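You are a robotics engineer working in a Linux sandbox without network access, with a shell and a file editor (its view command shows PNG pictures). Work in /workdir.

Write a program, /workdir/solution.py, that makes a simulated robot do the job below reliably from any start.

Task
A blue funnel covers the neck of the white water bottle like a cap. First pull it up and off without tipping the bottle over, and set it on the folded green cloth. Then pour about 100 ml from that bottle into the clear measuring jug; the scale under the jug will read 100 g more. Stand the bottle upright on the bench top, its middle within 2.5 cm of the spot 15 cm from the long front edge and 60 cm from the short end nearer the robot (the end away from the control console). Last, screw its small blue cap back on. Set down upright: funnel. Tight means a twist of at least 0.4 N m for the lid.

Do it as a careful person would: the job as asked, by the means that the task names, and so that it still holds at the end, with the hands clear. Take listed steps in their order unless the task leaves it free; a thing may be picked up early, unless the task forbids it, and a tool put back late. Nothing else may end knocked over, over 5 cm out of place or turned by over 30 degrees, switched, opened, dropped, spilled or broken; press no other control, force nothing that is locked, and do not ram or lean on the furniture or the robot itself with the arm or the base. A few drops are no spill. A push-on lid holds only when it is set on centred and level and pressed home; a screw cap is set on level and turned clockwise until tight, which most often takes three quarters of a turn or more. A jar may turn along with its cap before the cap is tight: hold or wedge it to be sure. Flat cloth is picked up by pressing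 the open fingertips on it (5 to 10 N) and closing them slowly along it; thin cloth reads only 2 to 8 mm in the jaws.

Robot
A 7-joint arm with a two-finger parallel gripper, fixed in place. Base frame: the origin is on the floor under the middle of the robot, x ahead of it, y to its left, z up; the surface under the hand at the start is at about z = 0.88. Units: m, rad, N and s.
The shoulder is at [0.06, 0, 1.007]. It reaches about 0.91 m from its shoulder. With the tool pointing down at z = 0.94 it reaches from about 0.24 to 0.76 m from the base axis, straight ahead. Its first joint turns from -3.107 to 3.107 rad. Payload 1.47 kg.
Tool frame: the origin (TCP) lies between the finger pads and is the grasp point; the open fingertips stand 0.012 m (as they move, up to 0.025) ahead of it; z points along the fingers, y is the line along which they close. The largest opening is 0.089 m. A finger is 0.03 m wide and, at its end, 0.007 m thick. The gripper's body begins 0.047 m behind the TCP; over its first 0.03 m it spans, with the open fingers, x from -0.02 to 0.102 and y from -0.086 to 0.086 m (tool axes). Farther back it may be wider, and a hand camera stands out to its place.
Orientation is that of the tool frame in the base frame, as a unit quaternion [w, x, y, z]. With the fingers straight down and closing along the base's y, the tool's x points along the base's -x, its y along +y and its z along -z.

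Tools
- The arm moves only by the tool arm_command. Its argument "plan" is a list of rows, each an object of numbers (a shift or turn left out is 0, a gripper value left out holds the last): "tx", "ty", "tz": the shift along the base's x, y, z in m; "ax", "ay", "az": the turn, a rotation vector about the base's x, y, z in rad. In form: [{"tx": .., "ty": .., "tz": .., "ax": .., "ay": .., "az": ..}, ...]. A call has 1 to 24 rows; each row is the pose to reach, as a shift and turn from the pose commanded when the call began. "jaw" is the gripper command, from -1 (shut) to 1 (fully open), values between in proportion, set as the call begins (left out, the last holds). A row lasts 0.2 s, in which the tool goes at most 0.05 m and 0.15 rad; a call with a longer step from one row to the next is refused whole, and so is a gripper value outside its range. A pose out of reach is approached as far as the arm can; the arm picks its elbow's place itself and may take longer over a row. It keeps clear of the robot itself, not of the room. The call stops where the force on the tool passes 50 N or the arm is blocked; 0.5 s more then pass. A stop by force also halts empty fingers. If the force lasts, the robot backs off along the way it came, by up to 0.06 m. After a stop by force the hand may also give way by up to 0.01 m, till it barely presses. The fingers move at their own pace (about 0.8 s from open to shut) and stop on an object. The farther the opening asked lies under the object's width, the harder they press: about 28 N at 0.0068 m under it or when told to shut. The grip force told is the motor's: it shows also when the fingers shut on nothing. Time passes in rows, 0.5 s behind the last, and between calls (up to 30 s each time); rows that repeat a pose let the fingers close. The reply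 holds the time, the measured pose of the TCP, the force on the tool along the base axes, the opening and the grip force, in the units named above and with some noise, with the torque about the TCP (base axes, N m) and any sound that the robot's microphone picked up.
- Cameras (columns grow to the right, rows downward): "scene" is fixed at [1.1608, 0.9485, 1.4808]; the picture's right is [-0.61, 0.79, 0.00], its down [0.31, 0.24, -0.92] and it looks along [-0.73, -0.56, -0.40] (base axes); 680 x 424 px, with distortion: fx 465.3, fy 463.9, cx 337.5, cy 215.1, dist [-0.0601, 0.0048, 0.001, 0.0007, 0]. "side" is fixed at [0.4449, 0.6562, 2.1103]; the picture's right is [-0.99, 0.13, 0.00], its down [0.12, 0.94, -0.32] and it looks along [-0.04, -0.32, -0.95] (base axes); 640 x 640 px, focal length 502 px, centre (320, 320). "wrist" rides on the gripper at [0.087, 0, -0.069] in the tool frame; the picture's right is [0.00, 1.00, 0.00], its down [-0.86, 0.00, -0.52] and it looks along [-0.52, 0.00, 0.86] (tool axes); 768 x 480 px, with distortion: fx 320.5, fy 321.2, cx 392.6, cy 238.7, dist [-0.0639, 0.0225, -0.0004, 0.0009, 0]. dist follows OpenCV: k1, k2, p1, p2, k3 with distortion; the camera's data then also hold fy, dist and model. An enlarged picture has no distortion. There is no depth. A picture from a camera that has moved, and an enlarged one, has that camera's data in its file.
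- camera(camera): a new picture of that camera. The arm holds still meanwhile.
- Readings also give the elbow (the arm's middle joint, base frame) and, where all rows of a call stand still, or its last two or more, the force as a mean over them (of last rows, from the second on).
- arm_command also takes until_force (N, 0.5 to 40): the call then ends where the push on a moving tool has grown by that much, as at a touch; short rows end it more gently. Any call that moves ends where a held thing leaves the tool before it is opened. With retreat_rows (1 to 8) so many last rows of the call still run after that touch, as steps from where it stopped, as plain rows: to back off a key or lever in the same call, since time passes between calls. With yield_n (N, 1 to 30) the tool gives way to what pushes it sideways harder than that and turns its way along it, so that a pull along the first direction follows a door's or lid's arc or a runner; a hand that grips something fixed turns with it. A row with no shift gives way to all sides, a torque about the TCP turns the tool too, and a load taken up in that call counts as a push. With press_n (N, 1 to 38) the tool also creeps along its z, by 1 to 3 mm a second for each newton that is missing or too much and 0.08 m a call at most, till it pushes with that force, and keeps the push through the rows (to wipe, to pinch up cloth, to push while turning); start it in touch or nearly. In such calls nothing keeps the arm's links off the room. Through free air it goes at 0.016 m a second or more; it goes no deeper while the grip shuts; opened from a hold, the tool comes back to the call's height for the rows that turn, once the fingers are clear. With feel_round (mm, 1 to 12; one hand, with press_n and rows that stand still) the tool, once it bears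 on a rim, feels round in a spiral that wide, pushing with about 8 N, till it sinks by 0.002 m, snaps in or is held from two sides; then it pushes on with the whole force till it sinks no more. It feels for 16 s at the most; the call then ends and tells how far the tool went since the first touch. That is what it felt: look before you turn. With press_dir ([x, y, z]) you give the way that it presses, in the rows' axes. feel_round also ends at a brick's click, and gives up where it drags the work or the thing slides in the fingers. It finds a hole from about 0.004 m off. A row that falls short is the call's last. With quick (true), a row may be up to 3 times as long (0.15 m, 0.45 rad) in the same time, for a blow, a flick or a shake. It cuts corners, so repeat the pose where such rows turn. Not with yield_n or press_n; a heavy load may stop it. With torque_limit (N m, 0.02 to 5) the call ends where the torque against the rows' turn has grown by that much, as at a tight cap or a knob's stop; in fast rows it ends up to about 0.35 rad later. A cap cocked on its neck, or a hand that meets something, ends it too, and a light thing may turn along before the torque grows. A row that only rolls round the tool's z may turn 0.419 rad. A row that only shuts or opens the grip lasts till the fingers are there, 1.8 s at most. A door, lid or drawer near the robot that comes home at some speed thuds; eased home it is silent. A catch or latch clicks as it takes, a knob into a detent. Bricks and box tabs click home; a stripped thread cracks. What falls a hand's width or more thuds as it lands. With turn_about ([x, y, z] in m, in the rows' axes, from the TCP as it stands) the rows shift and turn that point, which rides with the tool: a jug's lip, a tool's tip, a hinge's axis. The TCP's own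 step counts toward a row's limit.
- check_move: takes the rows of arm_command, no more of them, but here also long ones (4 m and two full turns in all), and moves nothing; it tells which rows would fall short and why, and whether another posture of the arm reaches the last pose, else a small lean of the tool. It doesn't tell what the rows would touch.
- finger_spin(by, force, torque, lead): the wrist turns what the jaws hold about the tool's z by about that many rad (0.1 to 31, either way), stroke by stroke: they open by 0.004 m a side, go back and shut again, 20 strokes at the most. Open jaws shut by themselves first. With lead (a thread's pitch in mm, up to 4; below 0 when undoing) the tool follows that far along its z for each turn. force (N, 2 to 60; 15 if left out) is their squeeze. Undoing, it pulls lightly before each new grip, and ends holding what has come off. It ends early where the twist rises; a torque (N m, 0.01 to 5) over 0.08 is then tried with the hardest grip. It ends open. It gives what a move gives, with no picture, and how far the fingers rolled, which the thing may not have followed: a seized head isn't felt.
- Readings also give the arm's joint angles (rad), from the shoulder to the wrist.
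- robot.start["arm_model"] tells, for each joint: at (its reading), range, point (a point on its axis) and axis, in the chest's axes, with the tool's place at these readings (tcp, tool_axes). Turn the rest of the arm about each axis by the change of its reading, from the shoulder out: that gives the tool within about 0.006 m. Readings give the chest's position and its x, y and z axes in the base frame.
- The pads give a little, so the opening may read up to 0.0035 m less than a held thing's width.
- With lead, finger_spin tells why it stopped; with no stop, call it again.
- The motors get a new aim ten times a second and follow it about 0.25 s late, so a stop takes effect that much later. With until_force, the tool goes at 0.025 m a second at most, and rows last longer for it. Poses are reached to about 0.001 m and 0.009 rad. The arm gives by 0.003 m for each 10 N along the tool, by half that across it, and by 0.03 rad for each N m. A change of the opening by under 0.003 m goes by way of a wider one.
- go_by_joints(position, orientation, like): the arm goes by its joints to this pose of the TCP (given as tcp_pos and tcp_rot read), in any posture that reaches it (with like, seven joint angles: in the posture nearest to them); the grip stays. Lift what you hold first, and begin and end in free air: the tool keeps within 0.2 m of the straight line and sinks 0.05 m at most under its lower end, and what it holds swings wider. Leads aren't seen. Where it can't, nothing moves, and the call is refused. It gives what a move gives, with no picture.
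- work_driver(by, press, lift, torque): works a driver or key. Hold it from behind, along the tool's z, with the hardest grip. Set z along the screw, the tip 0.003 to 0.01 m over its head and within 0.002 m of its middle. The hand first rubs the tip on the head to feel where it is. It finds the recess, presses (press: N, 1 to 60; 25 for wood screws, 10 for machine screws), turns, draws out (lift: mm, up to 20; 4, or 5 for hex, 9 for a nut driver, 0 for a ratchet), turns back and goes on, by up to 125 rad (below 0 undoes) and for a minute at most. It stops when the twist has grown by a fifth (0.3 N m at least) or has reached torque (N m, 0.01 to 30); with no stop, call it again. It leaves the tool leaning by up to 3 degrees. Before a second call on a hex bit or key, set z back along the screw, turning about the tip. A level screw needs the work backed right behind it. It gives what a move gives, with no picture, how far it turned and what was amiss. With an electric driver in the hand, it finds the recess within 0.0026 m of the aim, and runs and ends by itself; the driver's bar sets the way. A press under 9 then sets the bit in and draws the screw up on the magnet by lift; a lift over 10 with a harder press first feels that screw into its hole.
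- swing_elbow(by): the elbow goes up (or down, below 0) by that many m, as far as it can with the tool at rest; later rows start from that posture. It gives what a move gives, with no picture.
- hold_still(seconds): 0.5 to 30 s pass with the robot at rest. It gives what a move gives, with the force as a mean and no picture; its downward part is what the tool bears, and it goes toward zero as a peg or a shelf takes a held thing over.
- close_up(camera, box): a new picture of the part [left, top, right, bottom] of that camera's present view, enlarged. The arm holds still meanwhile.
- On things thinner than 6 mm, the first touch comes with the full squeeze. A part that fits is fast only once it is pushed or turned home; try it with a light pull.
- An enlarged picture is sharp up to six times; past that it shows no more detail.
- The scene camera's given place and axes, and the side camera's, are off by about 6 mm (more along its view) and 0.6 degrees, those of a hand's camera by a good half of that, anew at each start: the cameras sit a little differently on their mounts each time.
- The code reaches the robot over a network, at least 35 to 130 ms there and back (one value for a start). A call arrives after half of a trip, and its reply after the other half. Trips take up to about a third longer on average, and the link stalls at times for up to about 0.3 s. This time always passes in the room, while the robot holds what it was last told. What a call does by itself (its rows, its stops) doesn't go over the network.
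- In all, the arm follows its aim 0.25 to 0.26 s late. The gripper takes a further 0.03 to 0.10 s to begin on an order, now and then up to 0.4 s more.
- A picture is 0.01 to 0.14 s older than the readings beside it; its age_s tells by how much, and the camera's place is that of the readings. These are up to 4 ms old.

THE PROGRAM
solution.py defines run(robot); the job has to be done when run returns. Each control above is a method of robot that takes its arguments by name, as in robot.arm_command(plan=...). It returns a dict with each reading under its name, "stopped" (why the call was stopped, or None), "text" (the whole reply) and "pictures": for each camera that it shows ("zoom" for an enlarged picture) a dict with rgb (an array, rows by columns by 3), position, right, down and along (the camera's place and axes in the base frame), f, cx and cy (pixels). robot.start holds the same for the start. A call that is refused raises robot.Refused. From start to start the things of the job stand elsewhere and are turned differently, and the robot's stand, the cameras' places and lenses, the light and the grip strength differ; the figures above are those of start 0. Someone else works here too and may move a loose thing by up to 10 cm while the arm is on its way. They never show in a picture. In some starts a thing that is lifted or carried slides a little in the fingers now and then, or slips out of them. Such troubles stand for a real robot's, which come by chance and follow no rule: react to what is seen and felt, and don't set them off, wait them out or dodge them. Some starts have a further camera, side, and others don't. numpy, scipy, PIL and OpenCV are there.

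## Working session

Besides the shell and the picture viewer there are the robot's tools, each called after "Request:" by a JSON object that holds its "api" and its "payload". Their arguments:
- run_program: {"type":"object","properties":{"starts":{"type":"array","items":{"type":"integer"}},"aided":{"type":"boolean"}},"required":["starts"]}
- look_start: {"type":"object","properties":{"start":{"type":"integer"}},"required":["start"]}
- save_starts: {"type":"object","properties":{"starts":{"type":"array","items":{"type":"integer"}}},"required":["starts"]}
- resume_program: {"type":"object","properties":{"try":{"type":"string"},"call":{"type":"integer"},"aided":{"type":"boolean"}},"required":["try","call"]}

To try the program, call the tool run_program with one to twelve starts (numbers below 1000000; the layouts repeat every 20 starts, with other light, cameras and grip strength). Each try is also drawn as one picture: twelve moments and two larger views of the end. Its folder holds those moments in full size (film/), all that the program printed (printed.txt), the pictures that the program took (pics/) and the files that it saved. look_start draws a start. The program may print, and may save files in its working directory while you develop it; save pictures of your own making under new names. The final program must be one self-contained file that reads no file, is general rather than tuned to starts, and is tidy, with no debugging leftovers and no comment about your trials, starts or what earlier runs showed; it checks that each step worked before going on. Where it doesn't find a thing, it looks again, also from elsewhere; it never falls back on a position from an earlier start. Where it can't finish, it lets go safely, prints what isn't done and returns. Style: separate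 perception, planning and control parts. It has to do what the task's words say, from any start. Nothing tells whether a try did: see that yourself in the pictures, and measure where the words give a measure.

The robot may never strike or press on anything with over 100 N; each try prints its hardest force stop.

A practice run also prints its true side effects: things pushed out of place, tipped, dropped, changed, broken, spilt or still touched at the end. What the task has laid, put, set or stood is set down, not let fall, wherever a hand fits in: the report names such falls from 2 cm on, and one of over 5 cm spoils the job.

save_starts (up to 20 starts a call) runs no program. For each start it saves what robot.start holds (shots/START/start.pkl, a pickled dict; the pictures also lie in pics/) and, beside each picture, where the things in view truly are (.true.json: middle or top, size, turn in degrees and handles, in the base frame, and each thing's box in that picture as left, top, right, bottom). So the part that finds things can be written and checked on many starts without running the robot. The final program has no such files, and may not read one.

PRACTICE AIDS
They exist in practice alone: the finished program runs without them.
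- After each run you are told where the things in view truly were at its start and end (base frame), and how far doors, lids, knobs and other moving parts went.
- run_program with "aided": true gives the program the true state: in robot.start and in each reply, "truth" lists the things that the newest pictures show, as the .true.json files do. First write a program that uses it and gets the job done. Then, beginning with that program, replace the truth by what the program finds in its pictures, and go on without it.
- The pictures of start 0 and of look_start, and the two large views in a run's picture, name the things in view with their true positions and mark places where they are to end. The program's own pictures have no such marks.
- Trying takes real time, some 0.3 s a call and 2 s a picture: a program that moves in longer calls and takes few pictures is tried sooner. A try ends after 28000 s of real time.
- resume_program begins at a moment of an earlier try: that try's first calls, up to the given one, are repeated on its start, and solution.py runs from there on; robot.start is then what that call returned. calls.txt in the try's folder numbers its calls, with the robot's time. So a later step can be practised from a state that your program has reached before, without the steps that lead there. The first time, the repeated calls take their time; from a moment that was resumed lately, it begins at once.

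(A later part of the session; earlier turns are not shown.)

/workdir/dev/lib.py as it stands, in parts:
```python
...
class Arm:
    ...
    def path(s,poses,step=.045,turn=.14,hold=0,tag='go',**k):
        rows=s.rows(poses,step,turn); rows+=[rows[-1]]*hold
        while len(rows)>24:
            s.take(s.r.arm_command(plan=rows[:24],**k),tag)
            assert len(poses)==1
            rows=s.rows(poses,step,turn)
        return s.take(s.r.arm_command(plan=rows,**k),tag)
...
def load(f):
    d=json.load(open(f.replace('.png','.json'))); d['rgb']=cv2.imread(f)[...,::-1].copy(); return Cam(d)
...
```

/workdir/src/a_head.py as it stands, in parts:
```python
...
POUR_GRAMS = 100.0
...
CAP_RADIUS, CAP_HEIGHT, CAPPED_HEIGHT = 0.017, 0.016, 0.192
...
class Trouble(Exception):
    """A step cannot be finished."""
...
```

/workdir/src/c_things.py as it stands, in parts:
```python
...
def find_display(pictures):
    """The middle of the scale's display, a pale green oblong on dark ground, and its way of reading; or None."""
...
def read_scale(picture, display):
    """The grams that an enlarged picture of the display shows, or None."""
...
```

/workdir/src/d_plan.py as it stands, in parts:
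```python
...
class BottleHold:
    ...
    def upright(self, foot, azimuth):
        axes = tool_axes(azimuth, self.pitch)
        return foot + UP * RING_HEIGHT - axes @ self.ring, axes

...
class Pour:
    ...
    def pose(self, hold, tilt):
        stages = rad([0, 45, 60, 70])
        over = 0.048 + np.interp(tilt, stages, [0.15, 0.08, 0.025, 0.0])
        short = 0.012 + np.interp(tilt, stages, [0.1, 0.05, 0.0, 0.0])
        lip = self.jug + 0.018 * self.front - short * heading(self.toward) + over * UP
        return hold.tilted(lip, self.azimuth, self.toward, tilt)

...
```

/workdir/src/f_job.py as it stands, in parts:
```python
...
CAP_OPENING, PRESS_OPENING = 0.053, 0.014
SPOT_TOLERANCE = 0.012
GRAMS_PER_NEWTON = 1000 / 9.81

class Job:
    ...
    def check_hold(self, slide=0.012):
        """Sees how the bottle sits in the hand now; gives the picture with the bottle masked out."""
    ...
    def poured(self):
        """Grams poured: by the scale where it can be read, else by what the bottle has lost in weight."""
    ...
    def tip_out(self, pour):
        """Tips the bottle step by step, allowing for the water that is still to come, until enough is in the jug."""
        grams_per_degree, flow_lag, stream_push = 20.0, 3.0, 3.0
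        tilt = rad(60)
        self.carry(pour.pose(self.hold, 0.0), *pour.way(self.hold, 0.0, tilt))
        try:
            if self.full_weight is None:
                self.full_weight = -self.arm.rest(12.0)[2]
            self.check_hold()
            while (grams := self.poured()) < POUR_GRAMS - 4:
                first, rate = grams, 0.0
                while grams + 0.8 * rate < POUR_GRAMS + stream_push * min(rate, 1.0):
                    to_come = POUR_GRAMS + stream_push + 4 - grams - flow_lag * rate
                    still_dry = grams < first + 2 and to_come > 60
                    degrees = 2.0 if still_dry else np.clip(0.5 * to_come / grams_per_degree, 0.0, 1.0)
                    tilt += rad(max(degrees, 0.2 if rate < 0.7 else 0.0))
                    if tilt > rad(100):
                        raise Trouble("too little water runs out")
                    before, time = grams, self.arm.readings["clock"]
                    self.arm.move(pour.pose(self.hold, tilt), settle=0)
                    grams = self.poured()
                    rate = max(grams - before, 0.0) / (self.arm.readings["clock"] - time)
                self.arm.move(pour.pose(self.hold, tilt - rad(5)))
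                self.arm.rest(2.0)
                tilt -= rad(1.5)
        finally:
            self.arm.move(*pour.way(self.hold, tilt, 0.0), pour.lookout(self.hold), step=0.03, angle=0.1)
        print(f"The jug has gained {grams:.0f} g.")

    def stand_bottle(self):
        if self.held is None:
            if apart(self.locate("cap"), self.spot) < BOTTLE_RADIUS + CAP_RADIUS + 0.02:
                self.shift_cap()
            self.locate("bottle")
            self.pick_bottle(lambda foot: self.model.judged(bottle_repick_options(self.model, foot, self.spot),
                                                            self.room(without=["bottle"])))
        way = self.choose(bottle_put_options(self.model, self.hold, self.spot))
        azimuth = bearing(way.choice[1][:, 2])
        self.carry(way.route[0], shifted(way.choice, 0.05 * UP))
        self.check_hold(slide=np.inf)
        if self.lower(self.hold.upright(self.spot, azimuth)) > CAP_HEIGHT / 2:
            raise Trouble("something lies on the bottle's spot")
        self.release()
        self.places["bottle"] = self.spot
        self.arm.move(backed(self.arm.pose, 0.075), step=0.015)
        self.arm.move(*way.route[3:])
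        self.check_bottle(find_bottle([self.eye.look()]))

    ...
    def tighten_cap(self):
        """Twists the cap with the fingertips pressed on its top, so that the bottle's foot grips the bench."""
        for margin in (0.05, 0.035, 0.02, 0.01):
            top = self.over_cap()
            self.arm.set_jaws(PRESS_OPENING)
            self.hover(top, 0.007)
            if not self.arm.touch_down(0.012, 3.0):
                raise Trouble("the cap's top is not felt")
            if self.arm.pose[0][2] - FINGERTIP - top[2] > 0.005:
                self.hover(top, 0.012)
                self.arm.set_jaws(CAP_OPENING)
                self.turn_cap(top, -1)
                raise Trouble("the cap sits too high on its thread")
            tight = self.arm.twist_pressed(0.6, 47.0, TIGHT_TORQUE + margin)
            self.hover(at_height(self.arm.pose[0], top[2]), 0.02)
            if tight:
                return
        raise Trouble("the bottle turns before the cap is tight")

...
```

```bash
cd /workdir; sed -n 130,185p runs/033_start4720/calls.txt | cut -c1-260; ls runs/033_start4720/pics | tr '\n' ' '
```

```text
130 219.6 s hold_still
131 219.7 s close_up
132 220.9 s hold_still
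133 226.3 s arm_command
134 226.5 s check_move
135 229.6 s arm_command
136 229.7 s camera
137 231.2 s arm_command
138 233.7 s arm_command
139 236.7 s arm_command
140 238.8 s arm_command
141 243.6 s arm_command
142 245.2 s arm_command
143 246.7 s arm_command
144 246.8 s check_move
145 248.8 s arm_command
146 250.1 s arm_command
147 253.2 s go_by_joints
148 254.3 s hold_still
149 254.4 s camera
150 257.1 s go_by_joints
151 258.2 s hold_still
152 258.3 s camera
153 262.4 s go_by_joints
154 263.5 s hold_still
155 263.6 s check_move
156 263.8 s camera
157 265.6 s arm_command
158 265.8 s camera
159 271.4 s arm_command
160 272.9 s arm_command
161 273.0 s camera
162 277.2 s arm_command
163 278.8 s arm_command
164 279.9 s hold_still
165 280.1 s camera
166 281.7 s arm_command
167 281.9 s camera
168 284.2 s arm_command
169 284.3 s camera
170 284.8 s check_move
171 287.6 s arm_command
172 287.7 s camera
173 289.3 s arm_command
174 292.4 s arm_command
175 293.9 s arm_command
176 295.9 s arm_command
177 297.9 s arm_command
178 298.1 s camera
179 301.4 s go_by_joints
180 302.5 s hold_still
181 302.6 s camera
182 304.5 s arm_command
183 305.7 s go_by_joints
184 306.8 s hold_still
185 306.9 s camera
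000_scene.json 000_scene.png 000_side.json 000_side.png 000_wrist.json 000_wrist.png 003_wrist.json 003_wrist.png 007_wrist.json 007_wrist.png 010_wrist.json 010_wrist.png 014_wrist.json 014_wrist.png 018_wrist.json 018_wrist.png 021_wrist.json 021_wrist.png 025_wrist.json 025_wrist.png 029_wrist.json 029_wrist.png 034_wrist.json 034_wrist.png 037_wrist.json 037_wrist.png 039_wrist.json 039_wrist.png 049_wrist.json 049_wrist.png 057_wrist.json 057_wrist.png 063_wrist.json 063_wrist.png 064_zoom.json 064_zoom.png 068_wrist.json 068_wrist.png 072_wrist.json 072_wrist.png 075_wrist.json 075_wrist.png 078_wrist.json 078_wrist.png 083_wrist.json 083_wrist.png 085_wrist.json 085_wrist.png 087_wrist.json 087_wrist.png 091_wrist.json 091_wrist.png 095_wrist.json 095_wrist.png 096_zoom.json 096_zoom.png 099_zoom.json 099_zoom.png 102_zoom.json 102_zoom.png 105_zoom.json 105_zoom.png 108_zoom.json 108_zoom.png 112_zoom.json 112_zoom.png 115_zoom.json 115_zoom.png 118_zoom.json 118_zoom.png 121_zoom.json 121_zoom.png 124_zoom.json 124_zoom.png 128_zoom.json 128_zoom.png 131_zoom.json 131_zoom.png 134_zoom.json 134_zoom.png 137_zoom.json 137_zoom.png 140_zoom.json 140_zoom.png 144_zoom.json 144_zoom.png 147_zoom.json 147_zoom.png 151_zoom.json 151_zoom.png 157_wrist.json 157_wrist.png 172_wrist.json 172_wrist.png 175_wrist.json 175_wrist.png 179_wrist.json 179_wrist.png 181_wrist.json 181_wrist.png 185_wrist.json 185_wrist.png 189_wrist.json 189_wrist.png 191_wrist.json 191_wrist.png 193_wrist.json 193_wrist.png 197_wrist.json 197_wrist.png 203_wrist.json 203_wrist.png 206_wrist.json 206_wrist.png 211_wrist.json 211_wrist.png 216_zoom.json 216_zoom.png 219_zoom.json 219_zoom.png 222_wrist.json 222_wrist.png 230_zoom.json 230_zoom.png 234_zoom.json 234_zoom.png 238_zoom.json 238_zoom.png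 248_zoom.json 248_zoom.png 252_zoom.json 252_zoom.png 273_zoom.json 273_zoom.png 276_zoom.json 276_zoom.png 295_wrist.json 295_wrist.png 
```

```bash
cd /workdir; python3 - <<'E'
from PIL import Image, ImageDraw
d='runs/033_start4720/pics/'
fs=['083','087','091','095','157','189','191','193','197']
M=Image.new('RGB',(1920,1200))
for i,f in enumerate(fs):
    im=Image.open(d+f+'_wrist.png').convert('RGB').resize((640,400))
    ImageDraw.Draw(im).text((4,4),f,fill=(255,0,0))
    M.paste(im,(640*(i%3),400*(i//3)))
M.save('v/m4720.png')
E
cat runs/033_start4720/pics/157_wrist.json; echo; cat runs/033_start4720/pics/197_wrist.json; cat build.sh x.sh; cat dev/spy.py | head -120
```

```text
{"position": [0.4696, 0.2739, 1.1096], "right": [-0.4676, -0.8839, 0.0026], "down": [-0.5184, 0.2719, -0.8108], "along": [0.716, -0.3805, -0.5854], "f": 320.5, "cx": 392.6, "cy": 238.7, "fy": 321.2, "dist": [-0.0639, 0.0225, -0.0004, 0.0009, 0], "model": "radial", "age_s": 0.026}
{"position": [0.4725, 0.2735, 1.1086], "right": [-0.4672, -0.8842, -0.0023], "down": [-0.5196, 0.2767, -0.8083], "along": [0.7154, -0.3764, -0.5887], "f": 320.5, "cx": 392.6, "cy": 238.7, "fy": 321.2, "dist": [-0.0639, 0.0225, -0.0004, 0.0009, 0], "model": "radial", "age_s": 0.042}#!/bin/sh
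# ./build.sh dev -> with logging wrapper; ./build.sh -> final
cd /workdir; cat src/*.py > solution.py; [ "$1" = dev ] && cat dev/spy.py >> solution.py; python3 -m py_compile solution.py && wc -l solution.py
#!/bin/sh
cd /workdir; cat src/*.py dev/spy.py dev/$1.py > solution.py; python3 -m py_compile solution.py

# ---------------------------------------------------------------- development wrapper
import time as _t, traceback as _tb, pickle as _pk
np.set_printoptions(precision=4,suppress=True,linewidth=220)
_log=open('log.txt','w',buffering=1); _n=[0]; _truth={}
def wrap(a): return (a+np.pi)%(2*np.pi)-np.pi
def L(*a): print(*a,file=_log)
class _Spy:
    def __init__(s,r): s._r=r; s.start=r.start; s.Refused=r.Refused
    def __getattr__(s,name):
        f=getattr(s._r,name)
        def g(**k):
            try: r=f(**k)
            except Exception as e: L('  REFUSED',name,e); raise
            _n[0]+=1
            opt={a:b for a,b in k.items() if a not in('plan','position','orientation','like')}
            if 'tcp_pos' in r:
                ex={a:b for a,b in r.items() if a not in('stopped','text','clock','tcp_pos','tcp_rot','ft_force','torque','gripper_width','grip_force','joint angles','elbow','chest position','chest axes','truth','pictures','mean force',"joints allow a turn about the tool's z of")}
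                L(f' {_n[0]}',name[:5],len(k.get('plan',[])),opt or '',r['clock'],(r['stopped'] or '')[:48],r['tcp_pos'],'F',r.get('mean force',r['ft_force']),'T',r['torque'],'lean',np.round(np.degrees(pose_of(r)[1][:2,2]),1) if pose_of(r)[1][2,2]<-.98 else '','w',r['gripper_width'],'q',np.round(r['joint angles'],1),ex or '')
            elif name=='check_move': L(f' {_n[0]} check',r['text'][:150])
            else: L(f' {_n[0]}',name)
            for t in r.get('truth',[]):
                c=t.get('centre',t.get('top')); o=_truth.get(t['name'])
                if t['name'] in('funnel','lid','rinse water bottle','measuring jug','folded cleaning cloth','kitchen scale') and (o is None or norm(np.subtract(c,o[0]))>.0005 or abs(t.get('tilt',0)-o[1])>1):
                    _truth[t['name']]=(c,t.get('tilt',0)); L('     TRUTH',t['name'],c,'yaw',t.get('yaw'),'tilt',t.get('tilt'))
            return r
        return g
def _wrap(name):
    f=globals()[name]
    def g(*a,**k):
        r=f(*a,**k); L('   >',name,r); return r
    globals()[name]=g
    for k,v in FINDERS.items():
        if v is f: FINDERS[k]=g
for _x in [x for x in globals() if x.startswith('find_') and x!='find_round']+['read_scale']: _wrap(_x)
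def _wrapm(name):
    f=getattr(Job,name)
    def g(s,*a,**k):
        L('==',name,*[x for x in a if isinstance(x,str)])
        if name not in('search','enter','choose'): _save(s,name)
        try: r=f(s,*a,**k)
        except Trouble as e: L('!!',name,e); raise
        except Exception as e: L('!!',name,'CRASH',_tb.format_exc()); raise
        if isinstance(r,Way): L('   way',round(r.margin,2),np.round(r.first,1),(round(np.degrees(wrap(r.choice.toward-bearing(-r.choice.front)))),round(np.degrees(r.choice.azimuth-r.choice.toward))) if isinstance(r.choice,Pour) else '')
        return r
    setattr(Job,name,g)
for _x in 'survey move_funnel check_funnel pour_water pick_bottle tip_out stand_bottle shift_cap pick_cap set_cap_on screw_cap run_cap_down tighten_cap let_go search enter choose'.split():
    if hasattr(Job,_x): _wrapm(_x)
_meta=[]
_pinit=Picture.__init__
def _pi(s,data,readings,mount,balance=None):
    _pinit(s,data,readings,mount,balance)
    _meta.append((_n[0],{k:readings[k] for k in('tcp_pos','tcp_rot','gripper_width')},mount,s.balance)); _pk.dump(_meta,open('meta.pkl','wb'))
Picture.__init__=_pi
def _save(s,name):
    d={k:v for k,v in vars(s).items() if k not in('robot','arm','eye','model','hold')}
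    _pk.dump((d,s.eye.latest.mount,s.hold and vars(s.hold),s.robot.start.get('arm_model') and {k:s.robot.start[k] for k in('arm_model','chest position')}),open(f'state_{_n[0]}.pkl','wb'))
def _resumed(robot,start,state=None):
    st=_pk.load(open(f'/workdir/shots/{start%20}/start.pkl','rb'))
    class R: pass
    r=R(); r.start=st; job=Job(r); job.robot=job.arm.robot=job.eye.robot=robot
    job.arm.rest(.5)
    if state:
        d,m,h,am=_pk.load(open(state,'rb')); vars(job).update(d); job.eye.latest.mount[:]=m; job.hold=h and BottleHold(**h)
        if am: job.model=ArmModel(am)
    job.eye.look()
    return job
_run=run
def run(robot):
    t=_t.time()
    try: _run(_Spy(robot))
    except SystemExit: pass
    L('real',round(_t.time()-t))
```

View /workdir/v/m4720.png

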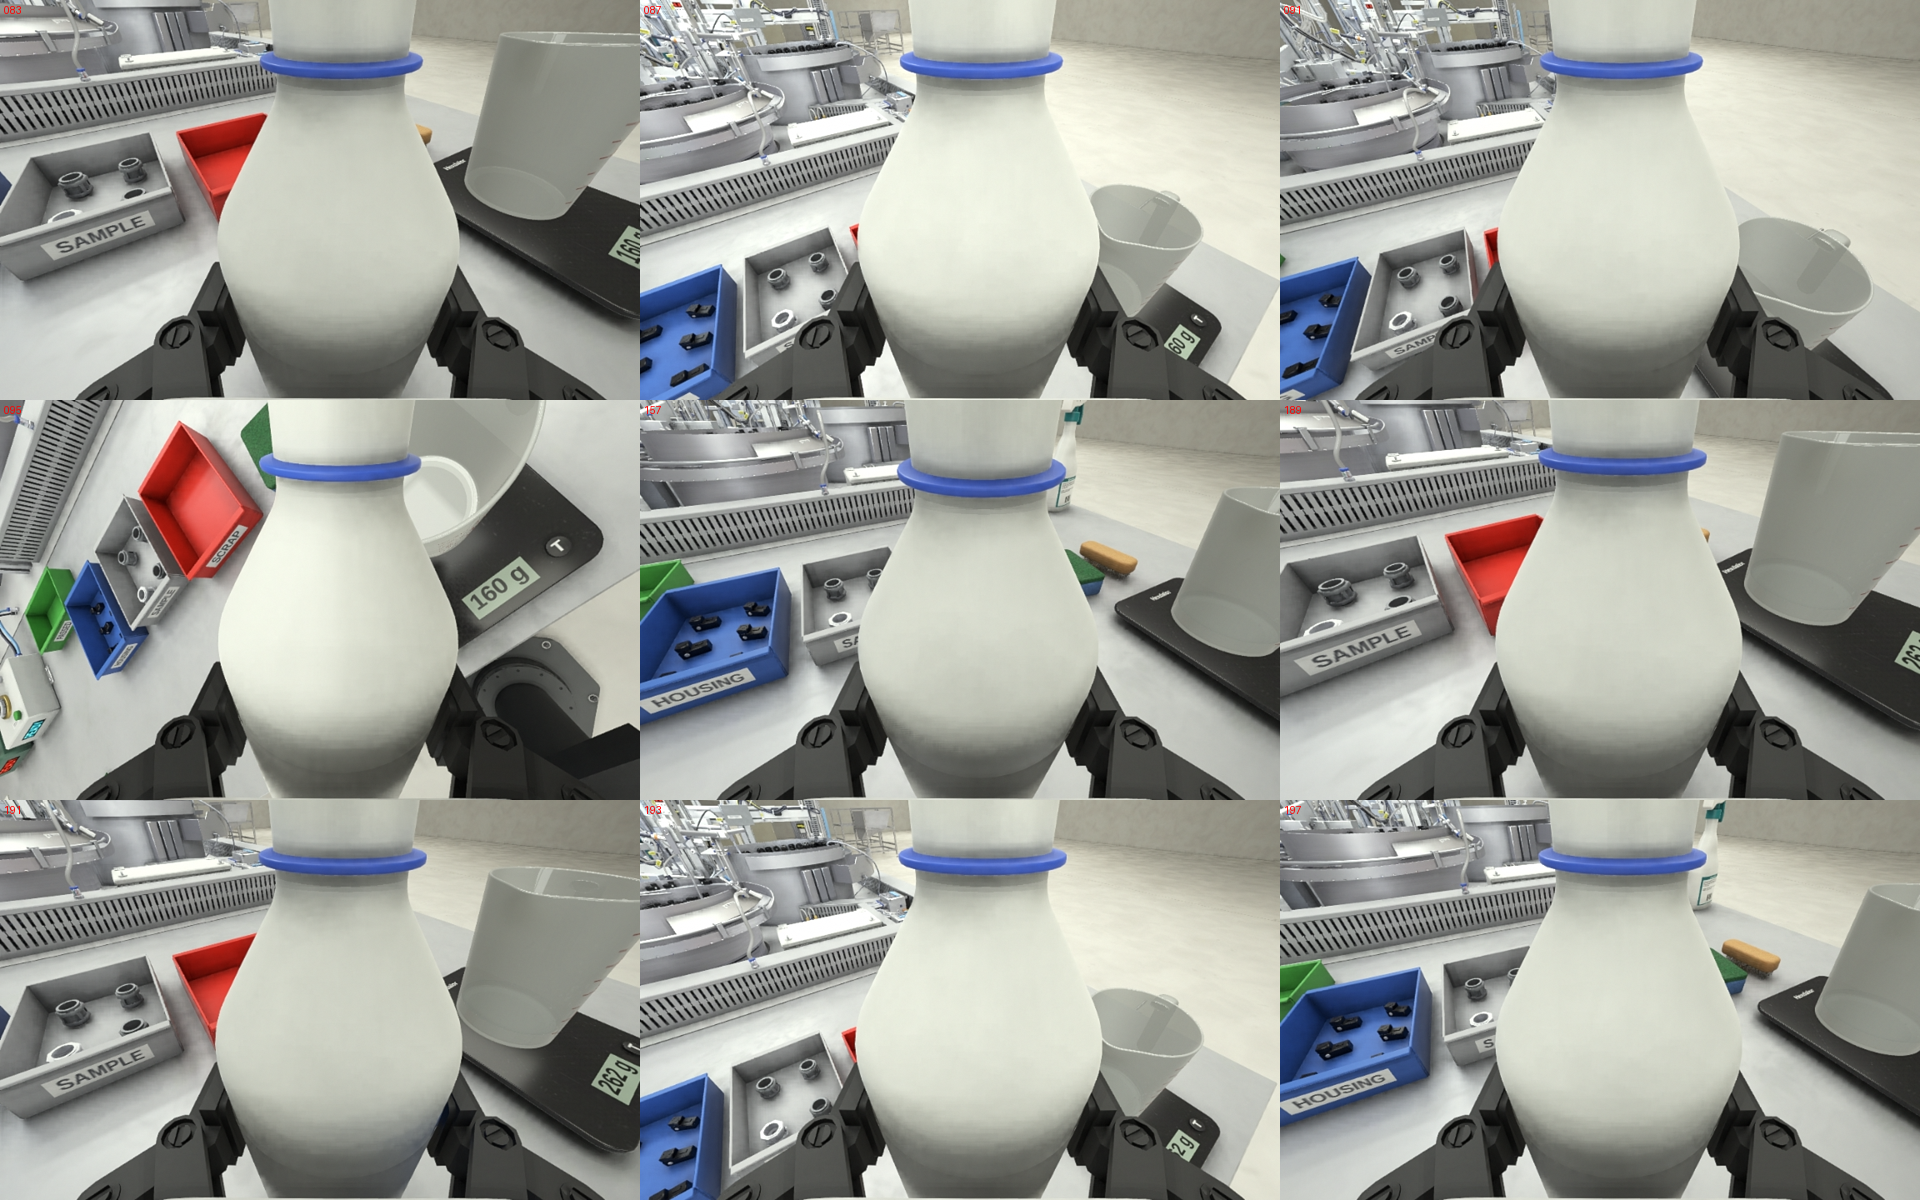

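```bash
cd /workdir; cp solution.py dev/final_032_033.py; cat > solution.py <<'E'
def run(robot):
    print(robot.start['text'])
    r = robot.camera(camera='wrist')
    for t in r.get('truth', []):
        if t['name'] in ('rinse water bottle', 'lid'):
            print(t)
    print(robot.hold_still(seconds=1.0)['text'])
    r = robot.camera(camera='side')
    for t in r.get('truth', []):
        if t['name'] in ('rinse water bottle', 'lid'):
            print(t)
E
```

```text
(no output)
```

Request:
{"api": "resume_program", "payload": {"try": "033_start4720", "call": 138, "aided": true}}

```text
start 4720: the program ran to its end; ended at 232 s after 3 calls; force stops 0; side effects: rinse bottle is still touched; picture: runs/034_start4720/film.png
truly, at the start (base frame, m): funnel middle [0.509, 0.173, 1.069], turned 104.0 degrees; folded cleaning cloth middle [0.484, 0.742, 0.89], turned 101.0 degrees; rinse water bottle middle [0.511, 0.163, 0.974], turned 104.0 degrees; measuring jug middle [0.538, -0.115, 0.97], turned -90.0 degrees; bench top top [0.6, 0.6, 0.88], turned -90.0 degrees
truly, at the end (base frame, m): funnel middle [0.482, 0.749, 0.963], turned 90.0 degrees; folded cleaning cloth middle [0.484, 0.742, 0.89], turned 101.0 degrees; rinse water bottle middle [0.526, 0.247, 0.975], turned 108.0 degrees; measuring jug middle [0.538, -0.115, 0.97], turned -90.0 degrees; bench top top [0.6, 0.6, 0.88], turned -90.0 degrees; lid middle [0.48, 0.37, 0.888], turned -90.0 degrees; valve body middle [0.755, 0.24, 0.895], turned -73.0 degrees; valve body middle [0.755, 0.3, 0.894], turned -90.0 degrees; connector housing middle [0.748, 0.402, 0.891], turned -87.0 degrees; sample tray middle [0.8, 0.27, 0.902], turned -90.0 degrees;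 scrap tray middle [0.77, 0.11, 0.902], turned -90.0 degrees; connector housing middle [0.748, 0.46, 0.891], turned -99.0 degrees; valve body middle [0.84, 0.24, 0.895], turned -39.0 degrees; connector housing middle [0.798, 0.402, 0.891], turned -105.0 degrees; valve body middle [0.84, 0.3, 0.895], turned -56.0 degrees; housing tray middle [0.8, 0.43, 0.902], turned -90.0 degrees
truly, parts that move: kitchen scale tare button slides from 0 (shut) to 2 (open) mm: -0 at the start, -0 to -0 on the way, -0 at the end; seal test button slides from 0 (shut) to 4 (open) mm: -0 at the start, -0 to -0 on the way, -0 at the end; pressure plate slides from 0 (shut) to 52 (open) mm: 0 at the start, 0 to 0 on the way, 0 at the end; sealing screw turns from 0 (shut) to 1980 (open) degrees: 0 at the start, 0 to 0 on the way, 0 at the end; sealing pad slides from 0 (shut) to 4 (open) mm: -0 at the start, -0 to -0 on the way, -0 at the end; right press button slides from 0 (shut) to 4 (open) mm: -0 at the start, -0 to -0 on the way, -0 at the end
clock: 230.2
tcp_pos: [0.5249, 0.247, 0.9778]
tcp_rot: [0.157, 0.735, -0.181, 0.634]
ft_force: [0.0, -1.2, -2.8]
torque: [-0.04, 0.02, 0.0]
gripper_width: 0.069
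grip_force: 25.2
joint angles: [0.089, 0.314, 0.906, 2.243, -1.723, 1.571, 2.417]
elbow: [0.1764, 0.052, 1.276]
joints allow a turn about the tool's z of: [0.524, -5.411]
chest position: [-0.0, 0.0001, 1.0071]
chest axes: [[1.0, 0.0, -0.0001], [0.0, 1.0, 0.0], [0.0001, 0.0, 1.0]]
stopped in row 9: the force on the tool changed by as much as was asked; the commanded pose now lies on the row's line, as far along as the tool got
{'name': 'rinse water bottle', 'centre': [0.526, 0.247, 0.975], 'size': [0.072, 0.072, 0.188], 'yaw': 108.0, 'tilt': 2, 'foot_top_z': [0.879, 1.07]}
{'name': 'lid', 'centre': [0.48, 0.37, 0.888], 'size': [0.034, 0.034, 0.016], 'yaw': -90.0, 'tilt': 0, 'foot_top_z': [0.88, 0.896]}
clock: 232.0
tcp_pos: [0.5251, 0.247, 0.9781]
tcp_rot: [0.157, 0.734, -0.181, 0.635]
ft_force: [0.9, 0.3, -4.9]
mean force: [0.01, 0.19, -3.44]
torque: [0.02, 0.03, -0.01]
gripper_width: 0.069
grip_force: 25.0
joint angles: [0.091, 0.314, 0.906, 2.243, -1.723, 1.573, 2.417]
elbow: [0.1764, 0.052, 1.276]
chest position: [0.0001, 0.0001, 1.0071]
chest axes: [[1.0, 0.0, -0.0001], [0.0, 1.0, 0.0], [0.0001, 0.0, 1.0]]
{'name': 'rinse water bottle', 'centre': [0.526, 0.247, 0.975], 'size': [0.072, 0.072, 0.188], 'yaw': 108.0, 'tilt': 2, 'foot_top_z': [0.88, 1.07]}
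{'name': 'lid', 'centre': [0.48, 0.37, 0.888], 'size': [0.034, 0.034, 0.016], 'yaw': -90.0, 'tilt': 0, 'foot_top_z': [0.88, 0.896]}
```

```bash
cd /workdir; ./build.sh; md5sum solution.py dev/final_032_033.py; ls runs | tail -3
```

```text
1765 solution.py
fd3a65f405078493a15b93db6006ba31  solution.py
fd3a65f405078493a15b93db6006ba31  dev/final_032_033.py
033_start7774
033_start9158
034_start4720
```

```bash
cd /workdir; ls runs/034_start4720/pics | tail -8; python3 - <<'E'
from PIL import Image, ImageDraw
import glob
a='runs/033_start4720/pics/157_wrist.png'
b=sorted(glob.glob('runs/034_start4720/pics/*_wrist.png'))[-1]
print(b)
M=Image.new('RGB',(1536,480))
for i,f in enumerate([a,b]):
    M.paste(Image.open(f).convert('RGB'),(768*i,0))
M.save('v/m4720b.png')
E
```

```text
160_wrist.json
160_wrist.png
162_side.json
162_side.png
runs/034_start4720/pics/160_wrist.png
```

View /workdir/v/m4720b.png

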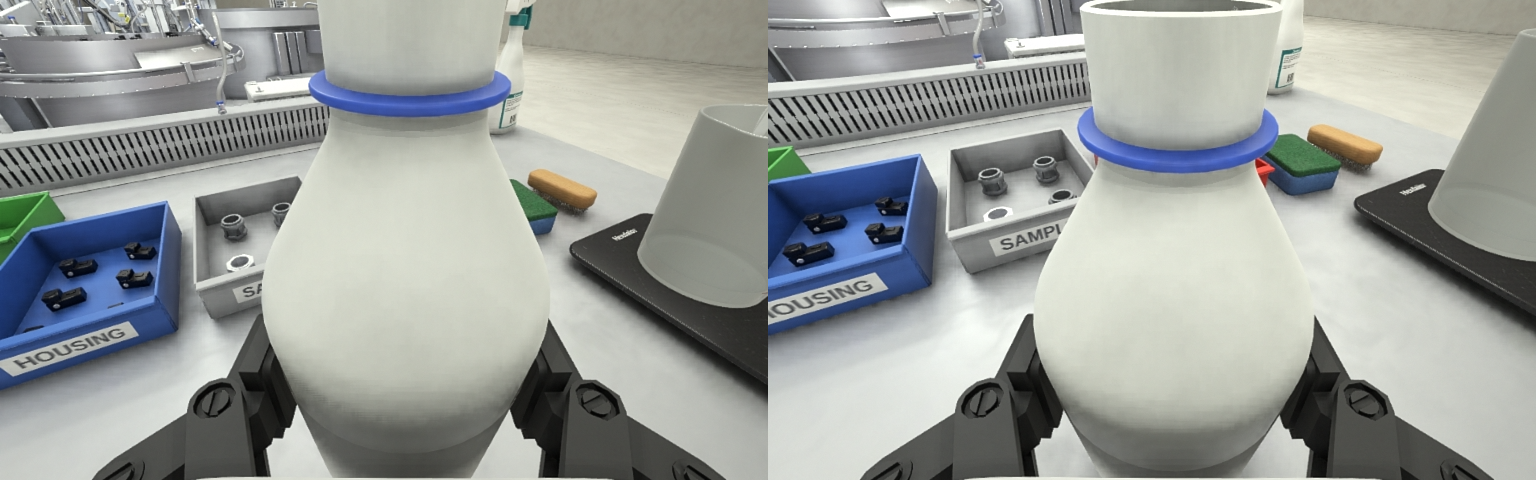

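```bash
cd /workdir; cat > dev/seq.py <<'E'
import sys,glob,json,os
sys.path.insert(0,'/workdir')
import numpy as np
from PIL import Image
from scipy.spatial.transform import Rotation
import importlib.util
sp=importlib.util.spec_from_file_location('S','/workdir/dev/final_032_033.py'); S=importlib.util.module_from_spec(sp); sp.loader.exec_module(S)
def pic(f):
    d=json.load(open(f[:-4]+'.json')); d['rgb']=np.array(Image.open(f).convert('RGB'))
    ax=np.array([d['right'],d['down'],d['along']]).T
    pos=np.array(d['position'])
    class P(S.Picture):
        def _beside_hand(s): return np.ones(s.size[::-1],np.uint8)
    return P(d,{'tcp_pos':[0,0,0],'tcp_rot':[1,0,0,0],'gripper_width':.07},np.zeros(9),np.ones(3,np.float32)*1.0)
for run in sys.argv[1:]:
    calls=[l.split() for l in open(run+'/calls.txt')]
    zt=[(int(c[0]),float(c[1])) for c in calls if len(c)>3 and c[3]=='close_up']
    zs=sorted(glob.glob(run+'/pics/*_zoom.png'))
    out=[];t0=None
    for (n,t),f in zip(zt,zs):
        p=pic(f)
        rgb=p.rgb.reshape(-1,3)
        disp=None
        for bal in (None,):
            disp=S.find_display([p])
        r=S.read_scale(p,disp) if disp else None
        if r is not None:
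            out.append(f'{t:.0f}:{r-160}')
    print(os.path.basename(run),' '.join(out))
E
python3 dev/seq.py runs/032_start* runs/033_start* 2>&1 | tail -30
```

```text
032_start1012 114:0 163:0 166:0 168:0 170:0 172:0 174:0 176:0 178:0 180:0 183:0 185:1 187:27 189:55 191:75 193:88 195:92 198:98 200:105 205:101
032_start1013 115:0 171:0 173:0 175:0 177:0 179:0 181:0 183:0 185:0 187:0 189:0 190:1 192:27 194:51 196:74 198:85 200:98 205:95 208:95 210:95 211:95 213:95 215:96 217:97 219:103 224:109
032_start1014 110:0 157:0 159:0 161:0 163:0 165:0 167:0 169:0 171:0 173:0 175:0 177:0 179:20 181:48 183:71 184:80 186:89 188:98 190:105 195:101
032_start1015 115:0 158:0 216:0 218:0 220:0 222:0 224:0 226:0 228:0 230:0 233:0 235:0 237:8 239:30 241:49 243:65 246:82 248:94 250:104 255:99
032_start1016 113:0 162:0 164:0 166:0 168:0 170:0 172:0 174:0 176:0 178:0 180:0 182:1 184:23 186:48 188:70 190:83 192:93 194:98 196:104 202:101
032_start1017 116:0 169:0 171:0 173:0 175:0 178:0 179:0 181:0 183:0 185:0 187:0 189:0 191:24 193:54 195:71 197:82 198:93 200:99 202:101 204:102 209:98
032_start1018 113:0 162:0 164:0 166:0 168:0 169:0 171:0 173:0 175:0 177:0 179:0 181:3 183:25 185:44 187:60 189:75 190:90 192:99 194:104 199:105
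032_start1019 111:0 160:0 162:0 164:0 166:0 168:0 170:0 172:0 174:0 176:0 178:0 180:5 182:24 184:42 187:58 189:73 191:87 193:97 195:108 200:103
032_start1020 124:0 172:0 174:0 176:0 177:0 179:0 181:0 183:0 185:0 187:0 189:0 191:0 193:16 195:47 197:66 198:78 200:90 202:97 204:93 206:93 208:100 210:103 215:108
032_start1021 124:0 175:0 177:0 179:0 181:0 183:0 185:0 187:0 189:0 191:0 193:0 195:0 197:20 199:48 201:68 203:79 204:88 206:96 208:101 213:99
032_start1022 122:0 172:0 174:0 176:0 178:0 180:0 184:0 186:0 188:0 190:0 192:3 194:28 196:40 198:58 200:74 202:91 204:101 209:100
032_start1024 129:0 194:0 196:0 197:0 199:0 201:0 203:0 205:0 207:0 209:0 229:100
033_start1023 127:0 183:0 185:0 187:0 189:0 191:0 195:0 197:0 199:0 200:0 202:1 204:21 206:46 208:66 210:84 212:94 214:98 216:104 221:102
033_start1025 122:0 184:0 185:0 187:0 189:0 191:0 193:0 195:0 197:0 199:0 201:0 203:0 205:4 207:31 209:46 211:62 213:80 215:94 217:99 219:105 224:103
033_start1026 119:0 160:0 199:0 248:0 250:0 252:0 254:0 256:0 259:0 261:0 263:0 265:0 267:0 270:10 272:28 274:47 276:63 278:83 281:93 283:102 288:100
033_start1027 120:0 177:0 179:0 181:0 183:0 184:0 186:0 188:0 190:0 192:0 194:0 196:1 198:25 200:57 202:73 204:86 206:93 208:97 210:99 212:101 214:104 218:100
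033_start1028 117:0 173:0 175:0 177:0 179:0 181:0 183:0 185:0 187:0 190:0 192:1 194:7 197:37 199:50 201:62 203:81 205:95 208:104 213:106
033_start1029 122:0 174:0 233:0 235:0 237:0 240:0 242:0 244:0 246:0 248:0 250:0 252:0 254:7 256:31 258:50 260:69 262:84 265:95 267:100 269:102 271:103 276:98
033_start1030 126:0 179:0 181:0 184:0 186:0 188:0 190:0 192:0 195:0 197:0 199:0 201:1 203:6 206:34 208:54 210:70 212:82 214:95 217:105 222:102
033_start1031 117:0 175:0 177:0 179:0 181:0 183:0 184:0 187:0 188:0 190:0 192:0 194:0 196:18 198:40 200:62 202:79 204:92 206:98 208:103 212:99
033_start2313 120:0 176:0 178:0 180:0 182:0 184:0 186:0 188:0 190:0 192:0 194:0 195:1 197:24 199:54 201:75 203:85 205:93 207:93 209:101 214:101
033_start4720 130:0 180:0 182:0 184:0 186:0 189:0 191:0 193:0 195:0 197:0 200:0 202:1 204:23 206:49 208:69 210:83 212:95 214:102 220:102
033_start7774 116:0 174:0 176:0 178:0 180:0 182:0 184:1 186:21 188:45 190:68 192:81 194:93 196:96 198:98 200:106 204:104
033_start9158 113:0 173:0 175:0 177:0 180:0 182:0 184:17 196:101 203:101
```

```bash
cd /workdir; python3 - <<'E'
p='src/f_job.py'; s=open(p).read()
def rep(a,b):
    global s
    assert s.count(a)==1,(a,s.count(a)); s=s.replace(a,b)
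rep("grams_per_degree, flow_lag, stream_push = 20.0, 3.0, 3.0","grams_per_degree, flow_lag, stream_push = 20.0, 3.0, 2.0")
rep("while (grams := self.poured()) < POUR_GRAMS - 4:","while (grams := self.poured()) < POUR_GRAMS - POUR_TOLERANCE:")
rep("SPOT_TOLERANCE = 0.012\n","SPOT_TOLERANCE, POUR_TOLERANCE = 0.012, 6.0\n")
rep('''            raise Trouble("something lies on the bottle's spot")
''','''            self.check_hold(slide=np.inf)
            if self.arm.pose[0][2] - self.hold.upright(self.spot, azimuth)[0][2] > CAP_HEIGHT / 2:
                raise Trouble("the bottle's foot stops short of the bench")
''')
rep('"the bottle turns before the cap is tight"','"the twist on the cap does not rise to tight"')
open(p,'w').write(s)
E
./build.sh; diff solution.py dev/final_032_033.py; awk 'length>120' solution.py | wc -l
```

```text
1767 solution.py
1224c1224
< SPOT_TOLERANCE, POUR_TOLERANCE = 0.012, 6.0
---
> SPOT_TOLERANCE = 0.012
1521c1521
<         grams_per_degree, flow_lag, stream_push = 20.0, 3.0, 2.0
---
>         grams_per_degree, flow_lag, stream_push = 20.0, 3.0, 3.0
1528c1528
<             while (grams := self.poured()) < POUR_GRAMS - POUR_TOLERANCE:
---
>             while (grams := self.poured()) < POUR_GRAMS - 4:
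1560,1562c1560
<             self.check_hold(slide=np.inf)
<             if self.arm.pose[0][2] - self.hold.upright(self.spot, azimuth)[0][2] > CAP_HEIGHT / 2:
<                 raise Trouble("the bottle's foot stops short of the bench")
---
>             raise Trouble("something lies on the bottle's spot")
1735c1733
<         raise Trouble("the twist on the cap does not rise to tight")
---
>         raise Trouble("the bottle turns before the cap is tight")
0
```

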